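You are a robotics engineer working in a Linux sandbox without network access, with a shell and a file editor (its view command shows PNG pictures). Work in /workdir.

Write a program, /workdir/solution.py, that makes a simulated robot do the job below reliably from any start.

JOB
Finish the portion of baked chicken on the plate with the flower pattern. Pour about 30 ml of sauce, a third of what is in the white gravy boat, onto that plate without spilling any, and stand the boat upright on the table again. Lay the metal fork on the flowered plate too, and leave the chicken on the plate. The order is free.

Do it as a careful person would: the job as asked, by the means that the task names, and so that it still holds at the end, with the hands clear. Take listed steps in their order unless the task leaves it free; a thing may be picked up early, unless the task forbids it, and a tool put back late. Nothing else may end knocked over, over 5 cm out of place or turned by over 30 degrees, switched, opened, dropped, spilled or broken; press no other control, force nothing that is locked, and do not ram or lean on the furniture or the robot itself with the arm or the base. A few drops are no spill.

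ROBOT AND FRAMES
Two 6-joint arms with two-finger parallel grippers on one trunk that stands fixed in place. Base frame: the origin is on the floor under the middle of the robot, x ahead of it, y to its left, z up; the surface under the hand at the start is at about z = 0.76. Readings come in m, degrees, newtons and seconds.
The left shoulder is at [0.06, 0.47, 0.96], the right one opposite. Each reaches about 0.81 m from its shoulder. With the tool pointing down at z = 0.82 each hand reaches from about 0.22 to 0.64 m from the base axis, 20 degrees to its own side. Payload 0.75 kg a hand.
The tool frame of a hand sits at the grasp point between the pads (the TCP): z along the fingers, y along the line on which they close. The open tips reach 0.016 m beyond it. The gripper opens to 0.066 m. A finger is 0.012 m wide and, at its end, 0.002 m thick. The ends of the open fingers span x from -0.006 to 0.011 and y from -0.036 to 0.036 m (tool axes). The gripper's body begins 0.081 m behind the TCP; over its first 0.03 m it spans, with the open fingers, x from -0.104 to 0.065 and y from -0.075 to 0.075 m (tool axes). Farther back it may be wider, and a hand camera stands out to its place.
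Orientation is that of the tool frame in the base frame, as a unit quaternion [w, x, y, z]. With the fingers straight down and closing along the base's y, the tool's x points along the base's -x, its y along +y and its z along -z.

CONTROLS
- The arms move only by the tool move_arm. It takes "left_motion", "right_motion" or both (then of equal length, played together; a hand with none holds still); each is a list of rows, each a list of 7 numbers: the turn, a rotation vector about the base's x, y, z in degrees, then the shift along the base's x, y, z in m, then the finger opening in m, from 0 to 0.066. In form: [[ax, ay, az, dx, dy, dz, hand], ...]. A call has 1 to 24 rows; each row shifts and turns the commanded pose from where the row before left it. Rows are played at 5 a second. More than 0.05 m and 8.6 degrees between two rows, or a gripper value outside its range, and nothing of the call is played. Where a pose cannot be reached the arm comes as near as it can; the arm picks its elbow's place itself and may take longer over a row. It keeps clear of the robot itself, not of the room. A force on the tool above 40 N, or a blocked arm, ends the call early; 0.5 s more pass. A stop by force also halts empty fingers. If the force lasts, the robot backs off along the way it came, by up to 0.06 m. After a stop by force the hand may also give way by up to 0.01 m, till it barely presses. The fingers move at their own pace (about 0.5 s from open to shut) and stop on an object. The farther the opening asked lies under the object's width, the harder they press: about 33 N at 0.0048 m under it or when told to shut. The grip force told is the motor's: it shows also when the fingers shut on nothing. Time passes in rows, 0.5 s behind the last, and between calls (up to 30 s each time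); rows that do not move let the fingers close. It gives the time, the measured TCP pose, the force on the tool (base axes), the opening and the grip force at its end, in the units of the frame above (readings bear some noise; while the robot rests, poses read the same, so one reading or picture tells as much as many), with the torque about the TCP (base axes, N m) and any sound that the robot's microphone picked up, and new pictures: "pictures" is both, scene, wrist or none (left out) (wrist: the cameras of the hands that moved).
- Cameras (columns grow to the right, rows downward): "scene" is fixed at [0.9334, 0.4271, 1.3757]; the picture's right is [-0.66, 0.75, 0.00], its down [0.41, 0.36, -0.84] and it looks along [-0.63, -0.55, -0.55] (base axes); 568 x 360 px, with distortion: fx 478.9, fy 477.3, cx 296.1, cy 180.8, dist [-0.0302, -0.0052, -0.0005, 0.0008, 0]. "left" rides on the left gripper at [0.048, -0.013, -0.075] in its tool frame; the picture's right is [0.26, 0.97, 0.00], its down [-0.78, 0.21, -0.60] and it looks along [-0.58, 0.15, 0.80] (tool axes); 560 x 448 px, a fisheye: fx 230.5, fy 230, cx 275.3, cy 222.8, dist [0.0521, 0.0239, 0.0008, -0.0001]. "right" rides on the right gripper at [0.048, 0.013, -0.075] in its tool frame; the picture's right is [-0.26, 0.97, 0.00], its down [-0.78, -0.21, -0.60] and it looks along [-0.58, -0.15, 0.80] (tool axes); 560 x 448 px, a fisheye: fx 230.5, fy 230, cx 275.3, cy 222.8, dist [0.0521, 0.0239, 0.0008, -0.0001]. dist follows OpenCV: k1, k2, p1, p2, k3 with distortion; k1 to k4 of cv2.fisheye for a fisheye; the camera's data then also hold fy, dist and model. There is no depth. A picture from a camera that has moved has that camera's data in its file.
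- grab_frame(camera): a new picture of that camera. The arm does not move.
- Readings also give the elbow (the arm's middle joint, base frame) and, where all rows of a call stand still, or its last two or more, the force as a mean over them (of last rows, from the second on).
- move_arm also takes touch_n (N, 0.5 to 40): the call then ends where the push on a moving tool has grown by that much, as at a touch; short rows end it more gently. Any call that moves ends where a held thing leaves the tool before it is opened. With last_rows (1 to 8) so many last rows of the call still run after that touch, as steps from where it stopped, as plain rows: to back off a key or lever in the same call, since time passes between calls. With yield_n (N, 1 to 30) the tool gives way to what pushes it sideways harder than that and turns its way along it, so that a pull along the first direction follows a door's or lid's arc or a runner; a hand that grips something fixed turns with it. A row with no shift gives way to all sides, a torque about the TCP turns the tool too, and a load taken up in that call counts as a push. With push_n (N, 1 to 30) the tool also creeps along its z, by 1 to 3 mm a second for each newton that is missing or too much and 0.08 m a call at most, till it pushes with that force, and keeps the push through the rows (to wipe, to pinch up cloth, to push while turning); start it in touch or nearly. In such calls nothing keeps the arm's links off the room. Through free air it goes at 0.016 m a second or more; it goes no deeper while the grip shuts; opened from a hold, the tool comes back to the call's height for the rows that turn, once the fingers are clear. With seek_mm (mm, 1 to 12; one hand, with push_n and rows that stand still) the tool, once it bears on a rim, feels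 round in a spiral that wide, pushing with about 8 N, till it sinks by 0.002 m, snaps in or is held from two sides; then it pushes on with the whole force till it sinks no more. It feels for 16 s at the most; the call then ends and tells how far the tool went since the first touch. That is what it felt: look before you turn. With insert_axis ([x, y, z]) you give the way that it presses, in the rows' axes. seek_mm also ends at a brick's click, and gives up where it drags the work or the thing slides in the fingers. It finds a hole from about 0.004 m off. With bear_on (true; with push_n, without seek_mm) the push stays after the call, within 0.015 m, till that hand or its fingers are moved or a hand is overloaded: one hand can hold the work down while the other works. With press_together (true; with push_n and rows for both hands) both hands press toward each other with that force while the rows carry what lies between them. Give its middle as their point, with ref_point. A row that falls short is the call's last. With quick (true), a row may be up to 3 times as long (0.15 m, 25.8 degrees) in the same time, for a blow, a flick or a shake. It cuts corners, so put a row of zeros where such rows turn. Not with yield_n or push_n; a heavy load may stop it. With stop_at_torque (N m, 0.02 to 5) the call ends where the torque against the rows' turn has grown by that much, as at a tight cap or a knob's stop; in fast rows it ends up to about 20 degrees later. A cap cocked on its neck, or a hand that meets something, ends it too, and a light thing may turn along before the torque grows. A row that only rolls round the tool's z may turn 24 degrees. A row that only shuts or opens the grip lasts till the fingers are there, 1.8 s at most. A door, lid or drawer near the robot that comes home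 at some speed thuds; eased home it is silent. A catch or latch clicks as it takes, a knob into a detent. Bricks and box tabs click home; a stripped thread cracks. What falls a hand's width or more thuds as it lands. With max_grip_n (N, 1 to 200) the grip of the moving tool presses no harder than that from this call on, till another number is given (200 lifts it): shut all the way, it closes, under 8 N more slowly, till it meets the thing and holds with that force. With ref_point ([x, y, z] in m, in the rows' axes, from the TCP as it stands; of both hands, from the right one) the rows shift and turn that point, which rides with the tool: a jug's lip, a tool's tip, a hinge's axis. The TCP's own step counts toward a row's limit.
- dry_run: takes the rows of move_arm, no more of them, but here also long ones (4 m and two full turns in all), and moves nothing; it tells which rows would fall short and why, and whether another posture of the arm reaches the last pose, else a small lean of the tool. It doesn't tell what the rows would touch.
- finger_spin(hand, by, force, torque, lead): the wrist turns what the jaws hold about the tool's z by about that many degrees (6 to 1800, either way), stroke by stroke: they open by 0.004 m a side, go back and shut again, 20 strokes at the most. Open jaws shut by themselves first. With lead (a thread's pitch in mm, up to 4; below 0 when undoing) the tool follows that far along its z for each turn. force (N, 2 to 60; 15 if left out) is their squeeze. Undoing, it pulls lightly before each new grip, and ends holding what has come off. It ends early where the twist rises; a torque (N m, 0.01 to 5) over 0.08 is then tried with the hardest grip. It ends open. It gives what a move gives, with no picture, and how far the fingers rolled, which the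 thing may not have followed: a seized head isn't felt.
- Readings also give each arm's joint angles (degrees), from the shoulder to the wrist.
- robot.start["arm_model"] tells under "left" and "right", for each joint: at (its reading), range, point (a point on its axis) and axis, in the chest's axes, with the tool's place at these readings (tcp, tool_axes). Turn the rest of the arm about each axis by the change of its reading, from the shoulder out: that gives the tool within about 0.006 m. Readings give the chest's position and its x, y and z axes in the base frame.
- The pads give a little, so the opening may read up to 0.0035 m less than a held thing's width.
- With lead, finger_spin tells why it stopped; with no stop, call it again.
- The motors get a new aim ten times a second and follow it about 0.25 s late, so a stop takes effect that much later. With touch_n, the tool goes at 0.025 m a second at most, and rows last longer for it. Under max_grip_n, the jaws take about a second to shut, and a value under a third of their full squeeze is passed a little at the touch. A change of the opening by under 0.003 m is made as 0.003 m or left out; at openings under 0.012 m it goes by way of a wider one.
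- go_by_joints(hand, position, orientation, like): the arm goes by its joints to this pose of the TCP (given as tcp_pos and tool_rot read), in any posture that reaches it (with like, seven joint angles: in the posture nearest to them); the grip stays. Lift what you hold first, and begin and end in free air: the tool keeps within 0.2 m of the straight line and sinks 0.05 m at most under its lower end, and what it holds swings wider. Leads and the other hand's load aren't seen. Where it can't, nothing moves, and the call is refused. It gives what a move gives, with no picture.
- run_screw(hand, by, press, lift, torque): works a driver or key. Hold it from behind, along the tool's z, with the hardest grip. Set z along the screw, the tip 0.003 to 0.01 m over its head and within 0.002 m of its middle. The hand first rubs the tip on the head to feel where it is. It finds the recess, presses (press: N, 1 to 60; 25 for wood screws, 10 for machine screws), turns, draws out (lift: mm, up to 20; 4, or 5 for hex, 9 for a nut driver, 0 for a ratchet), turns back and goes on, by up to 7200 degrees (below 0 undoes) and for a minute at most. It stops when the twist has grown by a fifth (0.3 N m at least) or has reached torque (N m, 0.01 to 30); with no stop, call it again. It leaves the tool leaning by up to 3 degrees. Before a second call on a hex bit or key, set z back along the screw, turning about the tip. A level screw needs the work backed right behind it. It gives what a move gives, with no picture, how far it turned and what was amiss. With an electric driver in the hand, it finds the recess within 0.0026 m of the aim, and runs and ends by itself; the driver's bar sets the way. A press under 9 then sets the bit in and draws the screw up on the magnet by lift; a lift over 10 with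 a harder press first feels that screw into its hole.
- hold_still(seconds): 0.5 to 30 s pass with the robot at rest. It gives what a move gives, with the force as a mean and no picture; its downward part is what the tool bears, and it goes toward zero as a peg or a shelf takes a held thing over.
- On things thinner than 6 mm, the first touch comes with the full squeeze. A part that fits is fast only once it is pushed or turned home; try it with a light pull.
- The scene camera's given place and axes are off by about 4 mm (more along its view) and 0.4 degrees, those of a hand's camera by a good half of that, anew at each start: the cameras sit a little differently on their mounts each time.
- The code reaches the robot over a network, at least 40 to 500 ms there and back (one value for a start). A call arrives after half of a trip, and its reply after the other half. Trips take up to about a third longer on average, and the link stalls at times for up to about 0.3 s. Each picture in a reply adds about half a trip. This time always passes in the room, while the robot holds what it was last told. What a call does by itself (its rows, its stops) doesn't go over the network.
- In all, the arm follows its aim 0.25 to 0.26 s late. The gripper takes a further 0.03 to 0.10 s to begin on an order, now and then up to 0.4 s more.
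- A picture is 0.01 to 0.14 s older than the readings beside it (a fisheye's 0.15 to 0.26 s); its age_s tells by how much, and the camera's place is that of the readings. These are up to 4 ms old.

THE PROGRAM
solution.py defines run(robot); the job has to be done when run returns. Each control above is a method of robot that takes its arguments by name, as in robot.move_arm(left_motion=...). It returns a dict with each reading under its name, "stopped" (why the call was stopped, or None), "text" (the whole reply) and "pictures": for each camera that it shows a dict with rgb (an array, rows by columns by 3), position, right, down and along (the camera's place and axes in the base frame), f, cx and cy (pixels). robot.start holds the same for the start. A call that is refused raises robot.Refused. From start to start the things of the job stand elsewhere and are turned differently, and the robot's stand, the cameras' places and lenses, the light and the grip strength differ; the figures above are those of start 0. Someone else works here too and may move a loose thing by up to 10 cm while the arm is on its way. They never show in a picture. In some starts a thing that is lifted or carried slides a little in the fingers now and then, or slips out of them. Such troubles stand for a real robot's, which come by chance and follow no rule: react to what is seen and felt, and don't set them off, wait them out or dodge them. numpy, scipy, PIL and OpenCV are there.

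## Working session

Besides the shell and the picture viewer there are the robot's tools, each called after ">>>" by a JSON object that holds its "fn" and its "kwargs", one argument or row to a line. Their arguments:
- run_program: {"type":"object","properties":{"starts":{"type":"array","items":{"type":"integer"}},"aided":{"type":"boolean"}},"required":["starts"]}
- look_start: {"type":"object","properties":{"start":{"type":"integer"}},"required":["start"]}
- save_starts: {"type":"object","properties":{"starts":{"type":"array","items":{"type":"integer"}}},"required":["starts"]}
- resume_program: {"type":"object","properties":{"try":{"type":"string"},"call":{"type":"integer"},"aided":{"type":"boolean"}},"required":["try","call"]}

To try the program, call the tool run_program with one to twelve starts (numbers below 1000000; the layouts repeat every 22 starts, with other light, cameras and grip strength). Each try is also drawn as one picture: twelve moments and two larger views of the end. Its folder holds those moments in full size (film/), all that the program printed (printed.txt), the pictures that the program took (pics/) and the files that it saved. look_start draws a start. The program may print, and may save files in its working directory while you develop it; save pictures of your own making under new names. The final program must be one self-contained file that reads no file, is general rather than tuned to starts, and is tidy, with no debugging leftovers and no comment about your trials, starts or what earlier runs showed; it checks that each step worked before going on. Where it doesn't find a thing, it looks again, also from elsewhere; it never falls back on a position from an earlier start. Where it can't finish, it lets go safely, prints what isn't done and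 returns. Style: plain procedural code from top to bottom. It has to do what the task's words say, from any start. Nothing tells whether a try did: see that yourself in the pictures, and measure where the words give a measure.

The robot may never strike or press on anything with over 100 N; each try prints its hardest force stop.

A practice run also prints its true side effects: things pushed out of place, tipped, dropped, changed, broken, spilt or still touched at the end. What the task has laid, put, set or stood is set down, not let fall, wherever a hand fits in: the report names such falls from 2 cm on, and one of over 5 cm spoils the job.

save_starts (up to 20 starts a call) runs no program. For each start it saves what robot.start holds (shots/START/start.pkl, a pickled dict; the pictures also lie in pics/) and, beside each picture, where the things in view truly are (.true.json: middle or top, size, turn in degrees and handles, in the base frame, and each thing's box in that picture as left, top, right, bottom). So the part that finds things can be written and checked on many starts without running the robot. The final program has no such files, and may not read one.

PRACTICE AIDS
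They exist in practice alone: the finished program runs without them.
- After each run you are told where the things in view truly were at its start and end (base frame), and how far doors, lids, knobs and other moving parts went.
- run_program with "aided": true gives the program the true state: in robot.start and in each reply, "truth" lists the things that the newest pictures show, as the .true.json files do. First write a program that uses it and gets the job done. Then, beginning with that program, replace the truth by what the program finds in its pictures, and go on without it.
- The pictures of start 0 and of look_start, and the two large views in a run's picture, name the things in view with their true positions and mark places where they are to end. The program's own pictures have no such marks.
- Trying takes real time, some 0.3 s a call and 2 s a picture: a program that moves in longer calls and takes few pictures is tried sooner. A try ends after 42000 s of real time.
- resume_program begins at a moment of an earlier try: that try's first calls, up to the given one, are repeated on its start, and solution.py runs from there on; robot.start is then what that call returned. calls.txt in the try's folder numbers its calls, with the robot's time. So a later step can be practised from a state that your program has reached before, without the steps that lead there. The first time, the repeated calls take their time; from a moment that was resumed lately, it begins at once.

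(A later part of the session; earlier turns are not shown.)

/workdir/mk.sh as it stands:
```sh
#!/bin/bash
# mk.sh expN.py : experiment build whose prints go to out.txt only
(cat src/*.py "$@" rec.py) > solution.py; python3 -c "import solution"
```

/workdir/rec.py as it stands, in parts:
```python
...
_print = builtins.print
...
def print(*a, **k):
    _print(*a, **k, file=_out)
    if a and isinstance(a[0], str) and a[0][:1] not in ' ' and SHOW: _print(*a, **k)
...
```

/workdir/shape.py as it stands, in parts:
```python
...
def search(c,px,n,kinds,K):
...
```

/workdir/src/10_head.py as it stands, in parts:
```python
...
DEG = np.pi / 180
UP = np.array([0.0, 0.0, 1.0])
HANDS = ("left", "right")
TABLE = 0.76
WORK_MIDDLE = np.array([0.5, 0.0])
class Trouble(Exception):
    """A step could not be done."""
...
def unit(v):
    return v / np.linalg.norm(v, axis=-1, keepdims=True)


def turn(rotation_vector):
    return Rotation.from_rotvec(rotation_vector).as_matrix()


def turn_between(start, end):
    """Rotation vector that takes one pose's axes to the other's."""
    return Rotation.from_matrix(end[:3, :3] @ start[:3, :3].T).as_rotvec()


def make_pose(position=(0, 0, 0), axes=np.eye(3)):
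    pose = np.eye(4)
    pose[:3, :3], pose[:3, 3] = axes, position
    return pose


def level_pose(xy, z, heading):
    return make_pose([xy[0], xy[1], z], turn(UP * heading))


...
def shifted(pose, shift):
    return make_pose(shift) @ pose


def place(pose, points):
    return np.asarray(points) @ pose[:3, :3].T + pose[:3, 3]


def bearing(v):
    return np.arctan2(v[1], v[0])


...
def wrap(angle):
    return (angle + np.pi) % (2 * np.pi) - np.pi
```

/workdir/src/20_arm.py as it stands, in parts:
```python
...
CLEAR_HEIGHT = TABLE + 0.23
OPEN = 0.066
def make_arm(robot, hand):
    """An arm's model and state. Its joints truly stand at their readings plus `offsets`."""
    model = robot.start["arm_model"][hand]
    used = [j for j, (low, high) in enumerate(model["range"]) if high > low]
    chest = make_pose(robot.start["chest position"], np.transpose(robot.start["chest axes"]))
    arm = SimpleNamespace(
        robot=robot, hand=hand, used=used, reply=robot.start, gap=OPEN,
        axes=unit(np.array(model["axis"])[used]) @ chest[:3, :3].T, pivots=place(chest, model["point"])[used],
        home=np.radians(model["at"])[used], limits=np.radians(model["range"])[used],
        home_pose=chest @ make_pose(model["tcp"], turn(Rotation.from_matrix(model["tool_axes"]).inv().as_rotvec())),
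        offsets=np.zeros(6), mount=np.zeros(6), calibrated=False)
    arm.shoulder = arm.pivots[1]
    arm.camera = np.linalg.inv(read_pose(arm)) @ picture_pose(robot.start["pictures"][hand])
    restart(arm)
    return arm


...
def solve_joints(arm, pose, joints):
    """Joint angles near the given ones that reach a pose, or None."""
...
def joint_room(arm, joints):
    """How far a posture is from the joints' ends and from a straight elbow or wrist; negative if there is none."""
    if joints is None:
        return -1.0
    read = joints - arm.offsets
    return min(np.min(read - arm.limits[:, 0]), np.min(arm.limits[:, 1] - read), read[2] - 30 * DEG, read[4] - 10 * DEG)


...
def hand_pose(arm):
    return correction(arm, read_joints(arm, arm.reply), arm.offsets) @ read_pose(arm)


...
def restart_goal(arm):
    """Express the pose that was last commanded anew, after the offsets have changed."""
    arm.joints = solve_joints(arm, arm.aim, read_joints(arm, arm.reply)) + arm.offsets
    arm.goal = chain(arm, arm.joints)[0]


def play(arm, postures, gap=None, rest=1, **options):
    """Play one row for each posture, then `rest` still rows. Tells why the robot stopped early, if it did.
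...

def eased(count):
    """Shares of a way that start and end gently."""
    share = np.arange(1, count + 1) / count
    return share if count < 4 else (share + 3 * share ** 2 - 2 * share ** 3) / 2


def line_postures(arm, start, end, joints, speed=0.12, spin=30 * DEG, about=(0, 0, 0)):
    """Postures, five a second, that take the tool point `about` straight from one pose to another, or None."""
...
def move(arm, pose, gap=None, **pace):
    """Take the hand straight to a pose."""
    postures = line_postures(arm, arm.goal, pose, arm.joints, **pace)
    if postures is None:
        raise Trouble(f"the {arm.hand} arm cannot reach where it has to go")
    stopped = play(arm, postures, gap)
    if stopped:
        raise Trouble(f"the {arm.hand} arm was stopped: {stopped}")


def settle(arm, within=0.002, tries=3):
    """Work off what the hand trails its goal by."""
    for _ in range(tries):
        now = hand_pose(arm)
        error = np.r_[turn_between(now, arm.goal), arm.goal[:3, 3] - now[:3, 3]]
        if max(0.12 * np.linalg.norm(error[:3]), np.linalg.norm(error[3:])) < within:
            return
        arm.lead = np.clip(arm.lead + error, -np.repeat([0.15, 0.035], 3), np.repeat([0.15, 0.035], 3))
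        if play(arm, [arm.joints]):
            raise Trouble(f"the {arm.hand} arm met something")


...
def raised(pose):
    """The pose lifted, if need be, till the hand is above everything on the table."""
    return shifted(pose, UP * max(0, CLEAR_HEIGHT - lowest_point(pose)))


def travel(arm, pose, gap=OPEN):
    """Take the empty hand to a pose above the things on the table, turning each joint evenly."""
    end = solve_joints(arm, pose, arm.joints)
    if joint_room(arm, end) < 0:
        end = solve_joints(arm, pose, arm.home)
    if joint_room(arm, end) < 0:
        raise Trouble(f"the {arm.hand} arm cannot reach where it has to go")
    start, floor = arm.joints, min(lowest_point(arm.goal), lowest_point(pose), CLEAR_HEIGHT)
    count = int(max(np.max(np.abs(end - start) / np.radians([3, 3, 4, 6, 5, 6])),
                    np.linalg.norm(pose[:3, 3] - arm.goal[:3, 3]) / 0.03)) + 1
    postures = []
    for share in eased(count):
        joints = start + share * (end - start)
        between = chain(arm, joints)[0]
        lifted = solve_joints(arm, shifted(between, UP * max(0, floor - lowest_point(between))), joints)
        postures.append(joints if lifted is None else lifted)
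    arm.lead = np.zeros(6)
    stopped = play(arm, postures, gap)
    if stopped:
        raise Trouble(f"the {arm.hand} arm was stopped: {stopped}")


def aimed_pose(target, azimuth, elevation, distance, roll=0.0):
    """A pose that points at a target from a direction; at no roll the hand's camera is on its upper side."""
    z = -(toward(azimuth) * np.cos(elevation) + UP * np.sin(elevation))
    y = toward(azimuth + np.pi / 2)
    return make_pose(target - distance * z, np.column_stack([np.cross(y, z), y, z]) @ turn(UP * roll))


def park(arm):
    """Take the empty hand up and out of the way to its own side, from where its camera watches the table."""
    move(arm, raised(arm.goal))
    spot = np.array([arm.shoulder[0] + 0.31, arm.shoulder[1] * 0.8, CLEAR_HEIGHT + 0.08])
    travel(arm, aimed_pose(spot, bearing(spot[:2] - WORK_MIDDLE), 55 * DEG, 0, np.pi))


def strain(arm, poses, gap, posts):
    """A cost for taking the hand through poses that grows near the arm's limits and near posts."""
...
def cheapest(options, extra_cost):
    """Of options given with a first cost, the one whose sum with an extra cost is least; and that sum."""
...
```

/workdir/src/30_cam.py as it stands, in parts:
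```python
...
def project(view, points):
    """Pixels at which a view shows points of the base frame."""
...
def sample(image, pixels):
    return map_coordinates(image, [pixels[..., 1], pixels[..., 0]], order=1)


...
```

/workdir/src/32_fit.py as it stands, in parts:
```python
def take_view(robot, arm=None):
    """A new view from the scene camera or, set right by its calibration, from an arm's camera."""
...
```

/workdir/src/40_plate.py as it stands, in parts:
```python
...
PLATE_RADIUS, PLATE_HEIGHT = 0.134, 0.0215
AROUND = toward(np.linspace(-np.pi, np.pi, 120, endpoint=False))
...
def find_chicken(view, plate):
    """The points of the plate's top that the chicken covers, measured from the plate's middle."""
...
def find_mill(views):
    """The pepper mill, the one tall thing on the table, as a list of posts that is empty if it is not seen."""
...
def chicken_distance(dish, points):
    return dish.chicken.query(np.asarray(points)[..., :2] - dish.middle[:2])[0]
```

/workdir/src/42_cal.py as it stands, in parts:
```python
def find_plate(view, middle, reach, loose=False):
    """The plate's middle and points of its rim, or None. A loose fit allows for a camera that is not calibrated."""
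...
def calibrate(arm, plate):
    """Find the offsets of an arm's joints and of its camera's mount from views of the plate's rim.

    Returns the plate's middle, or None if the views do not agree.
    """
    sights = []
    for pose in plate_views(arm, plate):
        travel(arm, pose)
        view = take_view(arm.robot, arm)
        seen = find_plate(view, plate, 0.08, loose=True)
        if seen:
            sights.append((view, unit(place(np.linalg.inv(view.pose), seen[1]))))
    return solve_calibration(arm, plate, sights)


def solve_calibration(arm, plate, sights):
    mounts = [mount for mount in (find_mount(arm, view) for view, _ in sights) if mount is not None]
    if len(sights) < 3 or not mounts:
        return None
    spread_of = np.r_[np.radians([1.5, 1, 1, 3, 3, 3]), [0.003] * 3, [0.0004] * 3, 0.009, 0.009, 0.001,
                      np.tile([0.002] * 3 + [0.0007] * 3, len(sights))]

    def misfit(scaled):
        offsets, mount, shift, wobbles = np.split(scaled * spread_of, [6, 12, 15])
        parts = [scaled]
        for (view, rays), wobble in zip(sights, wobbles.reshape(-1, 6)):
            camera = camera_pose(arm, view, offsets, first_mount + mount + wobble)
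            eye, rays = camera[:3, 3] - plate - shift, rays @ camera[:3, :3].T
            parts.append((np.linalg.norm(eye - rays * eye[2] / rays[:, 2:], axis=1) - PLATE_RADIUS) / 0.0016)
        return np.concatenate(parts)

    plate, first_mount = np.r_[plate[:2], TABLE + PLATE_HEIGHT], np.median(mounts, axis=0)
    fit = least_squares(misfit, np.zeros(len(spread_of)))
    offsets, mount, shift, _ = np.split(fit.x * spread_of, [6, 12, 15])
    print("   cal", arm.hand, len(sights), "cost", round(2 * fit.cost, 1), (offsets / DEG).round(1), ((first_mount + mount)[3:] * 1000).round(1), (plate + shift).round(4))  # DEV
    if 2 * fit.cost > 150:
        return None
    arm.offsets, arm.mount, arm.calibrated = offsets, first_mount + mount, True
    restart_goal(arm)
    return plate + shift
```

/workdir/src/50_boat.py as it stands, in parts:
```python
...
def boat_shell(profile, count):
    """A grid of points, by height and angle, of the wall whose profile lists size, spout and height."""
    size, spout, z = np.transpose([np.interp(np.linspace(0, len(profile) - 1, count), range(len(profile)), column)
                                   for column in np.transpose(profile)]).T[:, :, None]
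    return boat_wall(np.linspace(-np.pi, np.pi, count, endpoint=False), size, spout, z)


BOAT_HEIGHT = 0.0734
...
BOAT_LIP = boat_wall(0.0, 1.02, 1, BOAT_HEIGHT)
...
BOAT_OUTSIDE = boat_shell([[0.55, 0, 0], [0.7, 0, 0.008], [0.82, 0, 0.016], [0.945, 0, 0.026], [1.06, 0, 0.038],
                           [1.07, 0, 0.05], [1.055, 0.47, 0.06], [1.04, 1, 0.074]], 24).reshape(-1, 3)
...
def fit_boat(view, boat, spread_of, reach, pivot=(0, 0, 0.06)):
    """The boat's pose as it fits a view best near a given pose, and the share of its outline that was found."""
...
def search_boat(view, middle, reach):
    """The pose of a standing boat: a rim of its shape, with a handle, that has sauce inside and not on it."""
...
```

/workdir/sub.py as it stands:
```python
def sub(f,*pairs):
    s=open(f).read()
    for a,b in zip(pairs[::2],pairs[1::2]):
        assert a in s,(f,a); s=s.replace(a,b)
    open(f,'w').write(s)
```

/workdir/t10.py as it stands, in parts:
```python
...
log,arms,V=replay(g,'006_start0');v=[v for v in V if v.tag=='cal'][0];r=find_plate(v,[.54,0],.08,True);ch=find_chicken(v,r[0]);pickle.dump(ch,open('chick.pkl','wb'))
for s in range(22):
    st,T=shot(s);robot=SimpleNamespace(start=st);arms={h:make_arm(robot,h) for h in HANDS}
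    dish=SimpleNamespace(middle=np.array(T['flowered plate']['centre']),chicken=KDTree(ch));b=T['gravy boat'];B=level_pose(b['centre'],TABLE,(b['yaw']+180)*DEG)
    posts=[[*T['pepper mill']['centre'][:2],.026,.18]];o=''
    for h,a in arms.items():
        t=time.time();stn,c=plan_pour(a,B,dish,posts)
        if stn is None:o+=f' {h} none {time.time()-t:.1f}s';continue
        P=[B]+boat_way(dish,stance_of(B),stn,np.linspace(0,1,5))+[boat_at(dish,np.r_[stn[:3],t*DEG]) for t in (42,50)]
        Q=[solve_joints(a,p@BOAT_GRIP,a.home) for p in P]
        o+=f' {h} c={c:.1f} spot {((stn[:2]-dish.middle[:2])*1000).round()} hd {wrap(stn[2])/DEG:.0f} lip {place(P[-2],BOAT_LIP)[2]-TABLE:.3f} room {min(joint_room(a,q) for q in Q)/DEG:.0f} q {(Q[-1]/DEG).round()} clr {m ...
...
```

```bash
cd /workdir
cat > src/52_sauce.py <<'E'
BOAT_INSIDE = boat_shell([[0, 0, 0.0078], [0.53, 0, 0.0078], [0.655, 0, 0.0117], [0.748, 0, 0.0196], [0.855, 0, 0.0276],
                          [0.955, 0, 0.0376], [0.965, 0, 0.0496], [0.92, 0.2, 0.0616], [0.96, 1, BOAT_HEIGHT]], 240)
BOAT_PATCHES = np.cross(np.gradient(BOAT_INSIDE, axis=1), np.gradient(BOAT_INSIDE, axis=0))


def volume_under(boat, level):
    """Millilitres that the boat holds up to a height in the base frame."""
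    depth = np.maximum(level - place(boat, BOAT_INSIDE[::3, ::3])[..., 2], 0)
    return -9e6 * np.sum(depth * (BOAT_PATCHES[::3, ::3] @ boat[2, :3]))


def see_sauce(view, boat):
    """Millilitres of sauce in the boat, from the height up to which its inside looks yellow."""
    points = BOAT_INSIDE[:-1] + np.diff(BOAT_INSIDE, axis=0) * (np.arange(240) * 0.618 % 1)[:, None]
    sight = place(np.linalg.inv(boat), view.pose[:3, 3]) - points
    opening = points + sight * (BOAT_HEIGHT - points[..., 2:]) / sight[..., 2:]
    seen = np.hypot((opening[..., 0] - 0.013) / 0.0679, opening[..., 1] / 0.0443) < 0.9
    points = place(boat, points[seen])
    pixels, order = project(view, points), np.argsort(points[:, 2])
    yellow = np.clip((sample(view.sauce, pixels) - 0.56) / 0.15, -1, 1) * sample(view.clear, pixels)
    yellow *= np.linalg.norm(BOAT_PATCHES[:-1][seen], axis=1)
    return volume_under(boat, points[order[np.argmax(np.cumsum(yellow[order]))], 2])


def outflow(boat, volume):
    """Millilitres a second in which the thick sauce runs over the lip."""
    above_lip = volume - volume_under(boat, place(boat, BOAT_LIP)[2])
    return (max(above_lip - 10.5, 0) / 23.5) ** 2.2


def tilt_for(volume, flow):
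    return brentq(lambda tilt: outflow(make_pose(axes=turn([0, tilt, 0])), volume) - flow, 0, 90 * DEG)


E
cat > src/45_survey.py <<'E'
def look_at(arm, spot, distance=0.33):
    """Take a view of a spot on the table from above, with the fingers out of the way."""
    spot, options = np.r_[spot[:2], TABLE], []
    for side in np.radians([0, -30, 30, -60, 60]):
        for elevation, roll in ((90, 180), (80, 180), (70, 180), (55, 0), (40, 0), (25, 0)):
            pose = aimed_pose(spot, bearing(arm.shoulder - spot) + side, elevation * DEG, 0, roll * DEG)
            camera = pose @ arm.camera
            sight = unit(spot - pose[:3, 3] + 0.4 * pose[:3, 2] + camera[:3, 2])
            pose = raised(shifted(pose, spot - distance * sight / -sight[2] - camera[:3, 3]))
            options.append((side ** 2 + 8 * (1 + sight[2]) + 0.5 * (roll == 0), pose))
    pose, _ = cheapest(options, lambda pose: strain(arm, [pose], OPEN, []))
    if pose is None:
        raise Trouble(f"the {arm.hand} arm cannot look there")
    travel(arm, pose)
    return take_view(arm.robot, arm)


def seek(arms, views, search, name):
    """The result of a search in the first view that shows the thing, with more views from elsewhere if need be."""
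    for view in views:
        found = search(view, WORK_MIDDLE, 0.35)
        if found is not None:
            return found
    for arm in arms:
        for ahead, aside in ((-0.15, 0.1), (0.05, 0.05), (-0.1, 0.3), (0.1, 0.3)):
            spot = WORK_MIDDLE + [ahead, aside * np.sign(arm.shoulder[1])]
            found = search(look_at(arm, spot, 0.38), spot, 0.2)
            if found is not None:
                park(arm)
                return found
        park(arm)
    raise Trouble(f"the {name} is not to be seen")


def find_dish(view, middle, reach):
    """The plate's middle and the chicken on it, or None."""
    seen = find_plate(view, middle, reach)
    if seen is None:
        return None
    chicken = np.r_[find_chicken(view, seen[0]), [[1, 1]]]
    return SimpleNamespace(middle=seen[0], chicken=KDTree(chicken))


def survey(arms):
    """Look over the table with both hands parked: the views, the plate and the posts to keep clear of."""
    for arm in arms:
        park(arm)
    views = [take_view(arm.robot, arm) for arm in arms] + [take_view(arms[0].robot)]
    return views, seek(arms, views, find_dish, "flowered plate"), find_mill(views)


def calibrate_arms(arms):
    plate = survey(arms)[1].middle
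    for arm in arms:
        if not arm.calibrated:
            calibrate(arm, plate)
            park(arm)
    if not all(arm.calibrated for arm in arms):
        raise Trouble("the views of the plate do not agree")


def watch_plate(arms, arm, dish):
    """Where the idle hand's camera and the scene camera see the plate, by their names."""
    idle = arms[1 - arms.index(arm)]
    seen = {name: find_plate(take_view(arm.robot, source), dish.middle, 0.12)
            for name, source in ((idle.hand, idle), ("scene", None))}
    return {name: found[0] for name, found in seen.items() if found}


def confirm_plate(arms, arm, dish, before):
    now = watch_plate(arms, arm, dish)
    shifts = [np.linalg.norm((now[name] - before[name])[:2]) for name in now if name in before]
    print("   plate shifts", np.round(shifts, 4))  # DEV
    if min(shifts, default=1) > 0.012:
        raise Trouble("the plate is no longer where it was")


E
python3 - <<'E'
from sub import sub
sub('src/45_survey.py',"sight = unit(spot - pose[:3, 3] + 0.4 * pose[:3, 2] + camera[:3, 2])","sight = unit(camera[:3, 2] + 0.3 * pose[:3, 2])")
sub('src/20_arm.py','''    move(arm, raised(arm.goal))
    spot = np.array([arm.shoulder[0] + 0.31, arm.shoulder[1] * 0.8, CLEAR_HEIGHT + 0.08])
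    travel(arm, aimed_pose(spot, bearing(spot[:2] - WORK_MIDDLE), 55 * DEG, 0, np.pi))
''','''    spot = np.array([arm.shoulder[0] + 0.31, arm.shoulder[1] * 0.8, CLEAR_HEIGHT + 0.08])
    pose = aimed_pose(spot, bearing(spot[:2] - WORK_MIDDLE), 55 * DEG, 0, np.pi)
    if not np.allclose(arm.goal, pose, atol=0.01):
        travel(arm, pose)
''','''    end = solve_joints(arm, pose, arm.joints)
    if joint_room(arm, end) < 0:
        end =''','''    rise(arm)
    end = solve_joints(arm, pose, arm.joints)
    if joint_room(arm, end) < 0:
        end =''','''def travel(arm''','''def rise(arm):
    """Take the hand straight up, as far as it reaches, till it is above everything on the table."""
    way = raised(arm.goal)[:3, 3] - arm.goal[:3, 3]
    for share in (1, 0.8, 0.6, 0.4) if way[2] > 0.01 else ():
        if line_postures(arm, arm.goal, shifted(arm.goal, share * way), arm.joints):
            return move(arm, shifted(arm.goal, share * way))


def travel(arm''')
sub('src/42_cal.py','''    """Find the offsets of an arm's joints and of its camera's mount from views of the plate's rim.

    Returns the plate's middle, or None if the views do not agree.
    """''','''    """Find the offsets of an arm's joints and of its camera's mount from views of the plate's rim."""''',"    return solve_calibration(arm, plate, sights)","    solve_calibration(arm, plate, sights)",
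'''    if len(sights) < 3 or not mounts:
        return None''','''    if len(sights) < 3 or not mounts:
        return''','''    if 2 * fit.cost > 150:
        return None
    arm.offsets, arm.mount, arm.calibrated = offsets, first_mount + mount, True
    restart_goal(arm)
    return plate + shift
''','''    if 2 * fit.cost < 150:
        arm.offsets, arm.mount, arm.calibrated = offsets, first_mount + mount, True
        restart_goal(arm)
''')
E
cat > src/60_pour.py <<'E'
# ---------------------------------------------------------------- holding the boat
# The fingers pinch the handle's upper bar, and their tips prop the wall below it.

POUR_GRIP = aimed_pose([-0.0615, 0, 0.0365], np.pi, 45 * DEG, 0.016)
PINCH = np.array([-0.083, 0, 0.058])
BOAT_GAP = 0.03
WAY_IN = np.array([[-0.014, 0, 0.09], [-0.014, 0, 0.014], [-0.006, 0, 0.003]])


def finger_gap(arm):
    return arm.reply[arm.hand + "_finger_gap"]


def standing(boat):
    return level_pose(boat[:2, 3], boat[2, 3], bearing(boat[:, 0]))


def tilt_of(boat):
    return -np.arcsin(boat[2, 0])


def hover_at_boat(arm, boat, pose):
    """Take the open hand to a pose in the boat's frame and look. Returns the view and where the boat stands."""
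    move(arm, boat @ pose, BOAT_GAP, speed=0.08)
    settle(arm, 0.003)
    view = take_view(arm.robot, arm)
    seen, share = fit_boat(view, boat, [0.01, 0.01, 0.05, 0.005, 0.005, 0.003], 12)
    print("   near", round(share, 2), ((seen - boat)[:3, 3] * 1000).round(1), (turn_between(boat, seen) / DEG).round(1))  # DEV
    if share < 0.6 or np.linalg.norm((seen - boat) @ pose[:, 3]) > 0.012:
        raise Trouble("the boat is no longer where it was")
    return view, standing(seen)


def gauge_boat(arm, boat):
    """Measure the sauce in the standing boat, always from the same place. Returns it and the boat's pose."""
    view, boat = hover_at_boat(arm, boat, shifted(POUR_GRIP, WAY_IN[0]))
    return see_sauce(view, boat), boat


def grip_boat(arm, boat, height):
    """Come in from behind the handle, looking again on the way, and grip it. Returns where the boat stands."""
    grip = shifted(POUR_GRIP, UP * height)
    for offset in WAY_IN[1:]:
        boat = hover_at_boat(arm, boat, shifted(grip, offset))[1]
    move(arm, boat @ grip, speed=0.03)
    settle(arm, 0.0012, 5)
    print("   at", ((np.linalg.inv(boat) @ hand_pose(arm) - grip)[:3, 3] * 1000).round(1), (turn_between(boat @ grip, hand_pose(arm)) / DEG).round(1))  # DEV
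    play(arm, [], gap=0.0, rest=3)
    arm.load = np.linalg.inv(hand_pose(arm)) @ boat
    return standing(see_held_boat(arm))


def see_held_boat(arm, droops=(0,), least=0.0):
    """The held boat's pose. How it sits in the fingers is noted anew if that has changed by more than `least`."""
    view, hand = take_view(arm.robot, arm), hand_pose(arm)
    expected, fits = hand @ arm.load, []
    for droop in np.radians(droops):
        guess = expected @ make_pose(PINCH, turn([0, droop, 0])) @ make_pose(-PINCH)
        fits.append(fit_boat(view, guess, [0.02, 0.05, 0.02, 0.0015, 0.0015, 0.0015], 12, PINCH))
        if fits[-1][1] > 0.82:
            break
    boat, share = max(fits, key=lambda fit: fit[1])
    e = np.linalg.inv(POUR_GRIP @ np.linalg.inv(hand) @ boat)  # DEV
    print("   held t", arm.reply["t"], round(share, 2), "slip", (turn_between(e, np.eye(4)) / DEG).round(1), ((e @ POUR_GRIP - POUR_GRIP)[:3, 3] * 1000).round(1), "stance", (stance_of(boat) / [1, 1, DEG, DEG]).round(3), "low", round(place(boat, BOAT_OUTSIDE)[:, 2].min() - TABLE, 4), "gap", finger_gap(arm), "true", arm.robot.truth.get("gravy boat", {}).get("tilt"))  # DEV
    if share < 0.45:
        raise Trouble("the boat is not to be seen in the fingers")
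    if np.linalg.norm(place(boat, BOAT_LIP) - place(expected, BOAT_LIP)) > least:
        arm.load = np.linalg.inv(hand) @ boat
    return hand @ arm.load


def lift_boat(arm):
    """Lift in small steps, since the boat may first swing down in the fingers till it catches."""
    for _ in range(5):
        move(arm, shifted(arm.goal, UP * 0.02), speed=0.04)
        settle(arm, 0.004, 2)
        boat = see_held_boat(arm, (0, 8))
        if tilt_of(boat) > 25 * DEG:
            break
        if place(boat, BOAT_OUTSIDE)[:, 2].min() > TABLE + 0.012:
            return True
    return False


def stand_boat(arm, rest, grip, lead):
    """Lower the boat where it stood, the hand going back to where it gripped, and let go once it stands."""
    hand = rest @ grip
    hand = shifted(hand, np.r_[(rest - hand @ arm.load)[:2] @ np.r_[PINCH, 1], 0])
    touching = TABLE - place(hand @ arm.load, BOAT_OUTSIDE)[:, 2].min()
    move(arm, shifted(hand, UP * (touching + 0.015)), speed=0.05, spin=12 * DEG)
    settle(arm, 0.004, 2)
    arm.lead, sunk = lead, 0.0
    for _ in range(4):
        move(arm, shifted(hand, -UP * sunk), speed=0.02)
        boat = see_held_boat(arm, (0, -8, -16, -24))
        hanging = place(boat, PINCH)[2] - place(rest, PINCH)[2]
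        if hanging < 0.003:
            break
        sunk += min(hanging + 0.001, 0.008)
    play(arm, [], gap=BOAT_GAP, rest=2)
    move(arm, shifted(arm.goal, rest[:3, :3] @ WAY_IN[1] + UP * sunk), speed=0.06)
    arm.load = None
    return standing(boat)


# ---------------------------------------------------------------- pouring
# A stance of the carried boat is the x and y of its lip, its heading and its tilt.

CARRY_TILT = 12 * DEG


def stance_of(boat):
    return np.r_[place(boat, BOAT_LIP)[:2], bearing(boat[:, 0]), tilt_of(boat)]


def tilted(stance, tilt):
    return np.r_[stance[:3], tilt]


def boat_at(dish, stance):
    """The boat's pose in a stance, as low as keeps it clear of the plate and the chicken."""
    axes = turn(UP * stance[2]) @ turn([0, stance[3], 0])
    pose = make_pose([stance[0], stance[1], 0] - axes @ BOAT_LIP, axes)
    points = place(pose, BOAT_OUTSIDE)
    floor = TABLE + np.clip(0.066 - 2 * chicken_distance(dish, points), PLATE_HEIGHT + 0.009, 0.06)
    return shifted(pose, UP * np.max(floor - points[:, 2]))


def boat_way(dish, start, end, shares):
    change = end - start
    change[2] = wrap(change[2])
    return [boat_at(dish, start + share * change) for share in shares]


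def plan_pour(arm, boat, grip, dish, posts):
    """The stance in which an arm can best bring the boat over the free part of the plate, and its cost."""
    droop = np.arccos(-POUR_GRIP[2, 2]) - np.arccos(-grip[2, 2])
    rest, options = tilted(stance_of(boat), CARRY_TILT + max(0, -droop - 6 * DEG)), []
    for spot in dish.middle[:2] + np.concatenate([AROUND[::6, :2] * radius for radius in (0.02, 0.035, 0.05, 0.065)]):
        free, radius = chicken_distance(dish, spot), np.linalg.norm(spot - dish.middle[:2])
        if free > 0.022:
            cost = (max(0, 0.04 - free) / 0.01) ** 2 + (radius / 0.035) ** 2
            for swing in np.radians(np.arange(-120, 121, 8)):
                stance = np.r_[spot, rest[2] + swing, rest[3]]
                askew = wrap(stance[2] - bearing(spot - boat[:2, 3]))
                options.append((cost + (askew / (30 * DEG)) ** 2, stance))

    def effort(stance):
        pouring = [boat_at(dish, tilted(stance, tilt * DEG)) for tilt in (34, 42, 50)]
        poses = boat_way(dish, rest, stance, np.linspace(0, 1, 5)) + pouring
        fall = place(pouring[1], BOAT_LIP)[2] - TABLE
        return strain(arm, [pose @ grip for pose in poses], 0.01, posts) + (fall / 0.04) ** 2

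    reaching = strain(arm, [raised(boat @ POUR_GRIP), boat @ POUR_GRIP], BOAT_GAP, posts)
    if reaching == np.inf:
        return None, np.inf
    stance, cost = cheapest([option for option in options if option[0] < 12], effort)
    return stance, cost + reaching


def swing_boat(arm, dish, end):
    """Carry the boat to a stance, gently enough not to slop."""
    start = stance_of(arm.goal @ arm.load)
    seconds = max(np.linalg.norm((end - start)[:2]) / 0.06, np.max(np.abs(wrap(end - start))[2:] / np.radians([20, 10])))
    first = boat_at(dish, start) @ np.linalg.inv(arm.load)
    if not np.allclose(first, arm.goal, atol=0.006):
        move(arm, first, speed=0.04, spin=10 * DEG)
    postures = [arm.joints]
    for boat in boat_way(dish, start, end, eased(int(5 * seconds) + 1)):
        postures.append(solve_joints(arm, boat @ np.linalg.inv(arm.load), postures[-1]))
        if joint_room(arm, postures[-1]) < 0:
            raise Trouble(f"the {arm.hand} arm cannot reach where the boat has to go")
    follow(arm, postures[1:])


def let_sauce_run(arm, dish, stance, volume, target):
    """Tilt on as the sauce runs, reckoning from the boat's measured tilt how much has gone, till `target` is left."""
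    tilt, clock = tilt_for(volume, 0.01) - 3 * DEG, None
    for _ in range(60):
        swing_boat(arm, dish, tilted(stance, tilt))
        settle(arm, 0.003, 1)
        boat = see_held_boat(arm, least=0.005)
        seconds, clock = 0 if clock is None else arm.reply["t"] - clock, arm.reply["t"]
        for _ in range(10):
            volume -= outflow(boat, volume) * seconds / 10
        print("   left", round(volume, 1), "tilt", round(tilt_of(boat) / DEG, 1), "flow", round(outflow(boat, volume), 2))  # DEV
        if volume - target < 1.5 * outflow(boat, volume):
            return
        flow = np.clip((volume - target) / 6, 0.7, 1.5)
        tilt = min(tilt_for(volume - flow, flow), tilt + 2 * DEG)


def pour_once(arms, arm, boat, dish, posts, volume, target, height):
    """Grip the boat, pour, and stand it back. Returns where it stands and the finger gap, if the grip was bad."""
    plate_before = watch_plate(arms, arm, dish)
    rest = grip_boat(arm, boat, height)
    grip, lead, gap, stance = np.linalg.inv(arm.load), arm.lead, finger_gap(arm), None
    try:
        if 0.005 < gap < 0.011 and lift_boat(arm):
            stance, cost = plan_pour(arm, rest, np.linalg.inv(arm.load), dish, posts)
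            print("   plan", stance is not None and np.r_[(stance[:2] - dish.middle[:2]) * 1000, stance[2:] / DEG].round(), round(cost, 1))  # DEV
        if stance is not None:
            swing_boat(arm, dish, tilted(stance_of(rest), stance[3]))
            settle(arm, 0.004, 1)
            see_held_boat(arm, (0, 8, 16))
            swing_boat(arm, dish, stance)
            settle(arm, 0.003, 2)
            see_held_boat(arm, (0, 8, 16), least=0.005)
            confirm_plate(arms, arm, dish, plate_before)
            let_sauce_run(arm, dish, stance, volume, target)
    finally:
        if stance is not None and finger_gap(arm) > 0.003:
            swing_boat(arm, dish, tilted(stance_of(arm.goal @ arm.load), stance[3]))
            arm.robot.hold_still(seconds=3)
            settle(arm, 0.003, 1)
            see_held_boat(arm, (0, 8, 16), least=0.005)
            swing_boat(arm, dish, tilted(stance_of(rest), stance[3]))
            see_held_boat(arm, (0, 8, 16))
        if finger_gap(arm) > 0.003:
            rest = stand_boat(arm, rest, grip, lead)
    return rest, gap if stance is None else None


E
python3 - <<'E'
from sub import sub
sub('src/20_arm.py','''def eased(count):''','''def follow(arm, postures, gap=None):
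    stopped = play(arm, postures, gap)
    if stopped:
        raise Trouble(f"the {arm.hand} arm was stopped: {stopped}")


def eased(count):''','''    stopped = play(arm, postures, gap)
    if stopped:
        raise Trouble(f"the {arm.hand} arm was stopped: {stopped}")


def settle''','''    follow(arm, postures, gap)


def settle''','''        if play(arm, [arm.joints]):
            raise Trouble(f"the {arm.hand} arm met something")''','''        follow(arm, [arm.joints])''','''    arm.lead = np.zeros(6)
    stopped = play(arm, postures, gap)
    if stopped:
        raise Trouble(f"the {arm.hand} arm was stopped: {stopped}")''','''    arm.lead = np.zeros(6)
    follow(arm, postures, gap)''',"calibrated=False)","calibrated=False, load=None)")
E
cat > exp8.py <<'E'
def run(robot):
    arms = [make_arm(robot, h) for h in HANDS]
    robot.tag = 'cal'
    calibrate_arms(arms)
    robot.tag = 'survey'
    views, dish, posts = survey(arms)
    boat = seek(arms, views, search_boat, 'boat')
    robot.tag = 'fork'
    for arm in arms:
        try: look_at(arm, robot.truth['dinner fork']['centre'])
        except Trouble as e: print(e)
        park(arm)
    robot.tag = 'boat'
    arm = arms[0]
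    if plan_pour(arm, boat, POUR_GRIP, dish, posts)[0] is None: return
    view = look_at(arm, (boat[:3, 3] + dish.middle) / 2)
    boat, dish = search_boat(view, boat[:3, 3], 0.15), find_dish(view, dish.middle, 0.12)
    travel(arm, raised(boat @ shifted(POUR_GRIP, WAY_IN[0])), BOAT_GAP)
    volume, boat = gauge_boat(arm, boat)
    robot.tag = 'held'
    boat, gap = pour_once(arms, arm, boat, dish, posts, volume, volume - 30, 0)
    robot.tag = 'after'
    after, boat = gauge_boat(arm, boat)
    print('VOL', volume, after, volume - after, gap); _print('VOL', round(volume, 1), round(volume - after, 1), gap)
    look_at(arm, dish.middle, 0.3)
    park(arm)
E
./mk.sh exp8.py; sed -i 's/plan_pour(a,B,dish,posts)/plan_pour(a,B,POUR_GRIP,dish,posts)/; s/BOAT_GRIP/POUR_GRIP/g; s/range(22)/(0,1,4,5,8,12,15)/' t10.py; python3 t10.py | cut -c1-170 | grep -v plate
```

```text
0 [0.54 0.  ]  left c=5.2 spot [-28.  21.] hd -66 lip 0.055 room 19 q [ 41.  40.  57.  -2.  88. 155.] clr 0.100 1.2s right none 0.0s
1 [0.54 0.05]  left c=5.1 spot [-28.  21.] hd -66 lip 0.055 room 21 q [ 36.  32.  70.  -2.  82. 151.] clr 0.100 1.1s right none 0.0s
4 [0.54 0.05]  left none 0.0s right none 1.2s
5 [0.59 0.05]  left c=4.6 spot [-28.  21.] hd -58 lip 0.055 room 18 q [ 35.  40.  56.  -2.  89. 157.] clr 0.100 1.0s right none 0.0s
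8 [ 0.54 -0.05]  left c=5.7 spot [-40.  29.] hd -66 lip 0.055 room 16 q [ 45.  45.  47.  -2.  92. 159.] clr 0.100 1.4s right none 0.0s
12 [0.54 0.05]  left none 0.0s right none 2.1s
15 [0.54 0.15]  left c=4.6 spot [-28.  21.] hd -58 lip 0.055 room 20 q [ 28.  21.  89.  -3.  75. 150.] clr 0.100 1.0s right none 0.0s
```

```bash
cd /workdir && python3 - <<'E'
from sub import sub
sub('src/60_pour.py',"droop = np.arccos(-POUR_GRIP[2, 2]) - np.arccos(-grip[2, 2])","droop = np.arccos(-grip[2, 2]) - np.arccos(-POUR_GRIP[2, 2])","CARRY_TILT + max(0, -droop - 6 * DEG)","max(CARRY_TILT, droop + 2 * DEG)")
E
./mk.sh exp8.py
```

```text
(no output)
```

>>> {"fn": "run_program", "kwargs": {
  "starts": [0,2,5],
  "aided": true
}}

```text
start 0: the program ran to its end; ended at 154 s after 80 calls; force stops 0; side effects: none; picture: runs/012_start0/film.png
truly, at the start (base frame, m): gravy boat middle [0.34, 0.115, 0.797], turned 90.0 degrees; flowered plate middle [0.54, 0.0, 0.771], turned 90.0 degrees; table top [0.58, 0.15, 0.76], turned 90.0 degrees; dinner fork middle [0.328, -0.112, 0.768], turned -123.0 degrees; pepper mill middle [0.41, -0.245, 0.85], turned 90.0 degrees; salt shaker middle [0.32, -0.25, 0.804], turned 90.0 degrees; tumbler middle [0.54, -0.27, 0.806], turned 90.0 degrees; lump of baked cheese with spinach middle [0.431, 0.276, 0.769]; baked cheese curd middle [0.46, 0.292, 0.768]; spinach clump middle [0.438, 0.327, 0.768]; baked chicken thigh middle [0.589, -0.027, 0.789]; dinner plate middle [0.43, -0.45, 0.779], turned 90.0 degrees; dinner plate middle [0.43, -0.45, 0.772], turned 90.0 degrees; tumbler middle [0.655, -0.26, 0.806], turned 90.0 degrees; baked cheese curd middle [0.508, 0.298, 0.767]; spinach clump middle [0.526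, 0.334, 0.769]
truly, at the end (base frame, m): gravy boat middle [0.346, 0.112, 0.797], turned 90.0 degrees; flowered plate middle [0.57, -0.031, 0.771], turned 87.0 degrees; table top [0.58, 0.15, 0.76], turned 90.0 degrees; dinner fork middle [0.328, -0.112, 0.768], turned -123.0 degrees; lump of baked cheese with spinach middle [0.432, 0.274, 0.769]; baked cheese curd middle [0.461, 0.291, 0.768]; spinach clump middle [0.439, 0.326, 0.768]; baked chicken thigh middle [0.5, 0.395, 0.776]; baked chicken thigh middle [0.583, 0.27, 0.776]; spinach clump middle [0.557, 0.359, 0.772]; pepper mill middle [0.41, -0.245, 0.85], turned 90.0 degrees; foil-lined baking pan middle [0.599, 0.301, 0.788], turned -9.0 degrees; salt shaker middle [0.32, -0.25, 0.804], turned 90.0 degrees; dinner plate middle [0.43, -0.45, 0.779], turned 90.0 degrees; dinner plate middle [0.43, -0.45, 0.772], turned 90.0 degrees; baked chicken thigh middle [0.647, 0.359, 0.775]
CRASH .py", line 1008, in pour_once
    see_held_boat(arm, (0, 8, 16), least=0.005)
    ~~~~~~~~~~~~~^^^^^^^^^^^^^^^^^^^^^^^^^^^^^^
  File "solution.py", line 866, in see_held_boat
    raise Trouble("the boat is not to be seen in the fingers")
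<run_path>.Trouble: the boat is not to be seen in the fingers

start 2: the program ran to its end; ended at 215 s after 127 calls; force stops 0; side effects: none; picture: runs/012_start2/film.png
truly, at the start (base frame, m): gravy boat middle [0.34, 0.165, 0.797], turned 90.0 degrees; flowered plate middle [0.54, 0.05, 0.771], turned 90.0 degrees; table top [0.58, 0.2, 0.76], turned 90.0 degrees; dinner fork middle [0.355, -0.054, 0.768], turned 92.0 degrees; pepper mill middle [0.41, -0.195, 0.85], turned 90.0 degrees; salt shaker middle [0.32, -0.2, 0.804], turned 90.0 degrees; tumbler middle [0.54, -0.22, 0.806], turned 90.0 degrees; lump of baked cheese with spinach middle [0.431, 0.326, 0.769]; baked chicken thigh middle [0.589, 0.023, 0.789]; baked cheese curd middle [0.46, 0.342, 0.768]; spinach clump middle [0.438, 0.377, 0.768]; baked cheese curd middle [0.508, 0.348, 0.767]; dinner plate middle [0.43, -0.4, 0.779], turned 90.0 degrees; dinner plate middle [0.43, -0.4, 0.772], turned 90.0 degrees; tumbler middle [0.655, -0.21, 0.806], turned 90.0 degrees; spinach clump middle [0.526, 0.384, 0.769]
truly, at the end (base frame, m): gravy boat middle [0.337, 0.162, 0.797], turned 88.0 degrees; flowered plate middle [0.54, 0.05, 0.771], turned 90.0 degrees; table top [0.58, 0.2, 0.76], turned 90.0 degrees; dinner fork middle [0.355, -0.054, 0.768], turned 92.0 degrees; pepper mill middle [0.41, -0.195, 0.85], turned 90.0 degrees; dinner plate middle [0.43, -0.4, 0.779], turned 90.0 degrees; spinach clump middle [0.438, 0.377, 0.768]; dinner plate middle [0.43, -0.4, 0.772], turned 90.0 degrees; lump of baked cheese with spinach middle [0.431, 0.326, 0.769]; lump of baked cheese with spinach middle [0.441, 0.447, 0.767]; baked cheese curd middle [0.46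, 0.342, 0.768]; baked chicken thigh middle [0.5, 0.445, 0.776]; salt shaker middle [0.32, -0.2, 0.804], turned 90.0 degrees; baked cheese curd middle [0.508, 0.348, 0.767]; spinach clump middle [0.526, 0.384, 0.769]; spinach clump middle [0.556, 0.409, 0.772]
VOL 90.0 30.8 None

start 5: the program ran to its end; ended at 230 s after 131 calls; force stops 0; side effects: none; picture: runs/012_start5/film.png
truly, at the start (base frame, m): gravy boat middle [0.39, 0.165, 0.797], turned 90.0 degrees; flowered plate middle [0.59, 0.05, 0.771], turned 90.0 degrees; table top [0.63, 0.2, 0.76], turned 90.0 degrees; dinner fork middle [0.408, -0.121, 0.767], turned -2.0 degrees; salt shaker middle [0.37, -0.2, 0.804], turned 90.0 degrees; pepper mill middle [0.46, -0.195, 0.85], turned 90.0 degrees; lump of baked cheese with spinach middle [0.481, 0.326, 0.769]; baked cheese curd middle [0.51, 0.343, 0.768]; spinach clump middle [0.488, 0.378, 0.768]; baked cheese curd middle [0.558, 0.348, 0.767]; tumbler middle [0.59, -0.22, 0.806], turned 90.0 degrees; baked chicken thigh middle [0.639, 0.024, 0.789]; lump of baked cheese with spinach middle [0.491, 0.447, 0.767]
truly, at the end (base frame, m): gravy boat middle [0.39, 0.162, 0.797], turned 89.0 degrees; flowered plate middle [0.59, 0.05, 0.771], turned 90.0 degrees; table top [0.63, 0.2, 0.76], turned 90.0 degrees; dinner fork middle [0.408, -0.121, 0.767], turned -2.0 degrees; pepper mill middle [0.46, -0.195, 0.85], turned 90.0 degrees; dinner plate middle [0.48, -0.4, 0.779], turned 90.0 degrees; dinner plate middle [0.48, -0.4, 0.772], turned 90.0 degrees; spinach clump middle [0.488, 0.378, 0.768]; lump of baked cheese with spinach middle [0.481, 0.326, 0.769]; salt shaker middle [0.37, -0.2, 0.804], turned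 90.0 degrees; lump of baked cheese with spinach middle [0.491, 0.447, 0.767]; baked cheese curd middle [0.51, 0.343, 0.768]; baked chicken thigh middle [0.55, 0.445, 0.776]; baked cheese curd middle [0.558, 0.348, 0.767]; spinach clump middle [0.576, 0.384, 0.769]; lid middle [0.41, 0.66, 0.821], turned 94.0 degrees
VOL 88.6 31.6 None
```

```bash
cd /workdir; grep -v "^   plate 0\|^   boat" runs/012_start0/out.txt | cut -c1-170 | head -30; echo; grep "left\|plan\|shifts" runs/012_start2/out.txt | cut -c1-100; tail -22 runs/012_start0/calls.txt | cut -c1-110
```

```text
   mill 0.8 [ 0.417 -0.245  0.76 ]
   cal left 4 cost 9.8 [-1.7 -0.1 -0.   1.9  1.6 -1.3] [-0.5  1.4  3. ] [0.5436 0.0074 0.7813]
   cal right 4 cost 15.9 [ 1.5  0.2 -0.3 -2.7 -0.8 -0.5] [-0.4 -0.1 -3.4] [0.5388 0.0034 0.7804]
   mill 0.93 [ 0.42  -0.242  0.76 ]
   near 0.94 [ 0.1 -0.6 -1.2] [-0.4 -0.1  0.5]
   near 0.85 [0.6 1.2 0.5] [-0.1 -0.4 -0.3]
   near 0.86 [ 0.3  0.7 -0. ] [ 0.1 -0.9 -0.9]
   at [-0.3  0.3 -0.3] [ 0.3 -0.3 -0.3]
   held t 114.9 0.9 slip [ 0.5 -0.2  0.2] [-2.4  0.1 -0.7] stance [  0.344   0.019 -89.677  -0.175] low 0.0025 gap 0.008 true 0
   held t 117.8 0.96 slip [ 1.7  0.2 -0.9] [-2.3 -1.3 -0.6] stance [  0.341   0.019 -90.769   0.471] low 0.0203 gap 0.0082 true 1
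   plan [-28.  21. -66.  12.] 5.4
   held t 122.8 0.82 slip [ 3.9 12.3  0. ] [-1.7 -1.3  1.9] stance [  0.346   0.026 -88.932  24.26 ] low 0.0075 gap 0.0098 true 24
   held t 131.2 0.42 slip [ 3.7 10.2 -0.3] [-3.6 -1.  -0.4] stance [  0.52    0.028 -65.61    9.895] low 0.0364 gap 0.0086 true 20
   held t 137.5 0.47 slip [ 3.9 10.7 -0.4] [-3.9 -0.9 -0.7] stance [  0.517   0.028 -65.888  10.883] low 0.0317 gap 0.0086 true 19
   held t 141.8 0.92 slip [ 2.9 14.2  2.6] [-4.8 -0.5 -1.1] stance [  0.351   0.022 -86.888  16.939] low 0.005 gap 0.0084 true 17
   held t 148.8 0.95 slip [1.6 3.9 1.3] [-6.  -0.2 -2.6] stance [  0.349   0.016 -88.882   3.267] low 0.0032 gap 0.008 true 4
   held t 150.5 0.9 slip [ 1.5  2.  -0.3] [-5.4 -1.7 -2.6] stance [  0.348   0.017 -90.023   0.993] low 0.0026 gap 0.008 true 1
Traceback (most recent call last):
  File "solution.py", line 1084, in run
    try: _run(robot)
         ~~~~^^^^^^^
  File "solution.py", line 1044, in run
    boat, gap = pour_once(arms, arm, boat, dish, posts, volume, volume - 30, 0)
                ~~~~~~~~~^^^^^^^^^^^^^^^^^^^^^^^^^^^^^^^^^^^^^^^^^^^^^^^^^^^^^^
  File "solution.py", line 1008, in pour_once
    see_held_boat(arm, (0, 8, 16), least=0.005)
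    ~~~~~~~~~~~~~^^^^^^^^^^^^^^^^^^^^^^^^^^^^^^
  File "solution.py", line 866, in see_held_boat
    raise Trouble("the boat is not to be seen in the fingers")
<run_path>.Trouble: the boat is not to be seen in the fingers

   cal left 4 cost 13.8 [ 1.  -0.3  0.3  0.8 -2.  -0.3] [3.5 0.6 2.4] [0.536  0.0382 0.7811]
   plan [-21.  28. -60.  12.] 5.1
   plate shifts [0.0001]
   left 90.0 tilt 32.4 flow 0.0
   left 90.0 tilt 34.5 flow 0.0
   left 89.9 tilt 36.3 flow 0.08
   left 87.8 tilt 38.6 flow 0.64
   left 85.2 tilt 40.9 flow 1.49
   left 82.7 tilt 41.7 flow 1.61
   left 80.6 tilt 41.8 flow 1.47
   left 78.3 tilt 42.5 flow 1.51
   left 75.7 tilt 42.9 flow 1.44
   left 73.5 tilt 43.7 flow 1.56
   left 71.0 tilt 44.3 flow 1.52
   left 68.4 tilt 45.0 flow 1.53
   left 66.4 tilt 45.0 flow 1.3
   left 64.8 tilt 44.9 flow 1.09
   left 62.8 tilt 44.4 flow 0.76
   left 61.0 tilt 44.5 flow 0.63
   left 59.1 tilt 45.3 flow 0.71
59 122.8 s move_arm
60 123.0 s grab_frame
61 124.9 s move_arm
62 129.0 s move_arm
63 130.1 s move_arm
64 131.2 s move_arm
65 131.4 s grab_frame
66 132.7 s move_arm
67 136.4 s hold_still
68 137.5 s move_arm
69 137.7 s grab_frame
70 141.8 s move_arm
71 142.0 s grab_frame
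72 143.5 s move_arm
73 144.6 s move_arm
74 145.7 s move_arm
75 148.8 s move_arm
76 149.0 s grab_frame
77 150.5 s move_arm
78 150.7 s grab_frame
79 152.2 s move_arm
80 153.7 s move_arm
```

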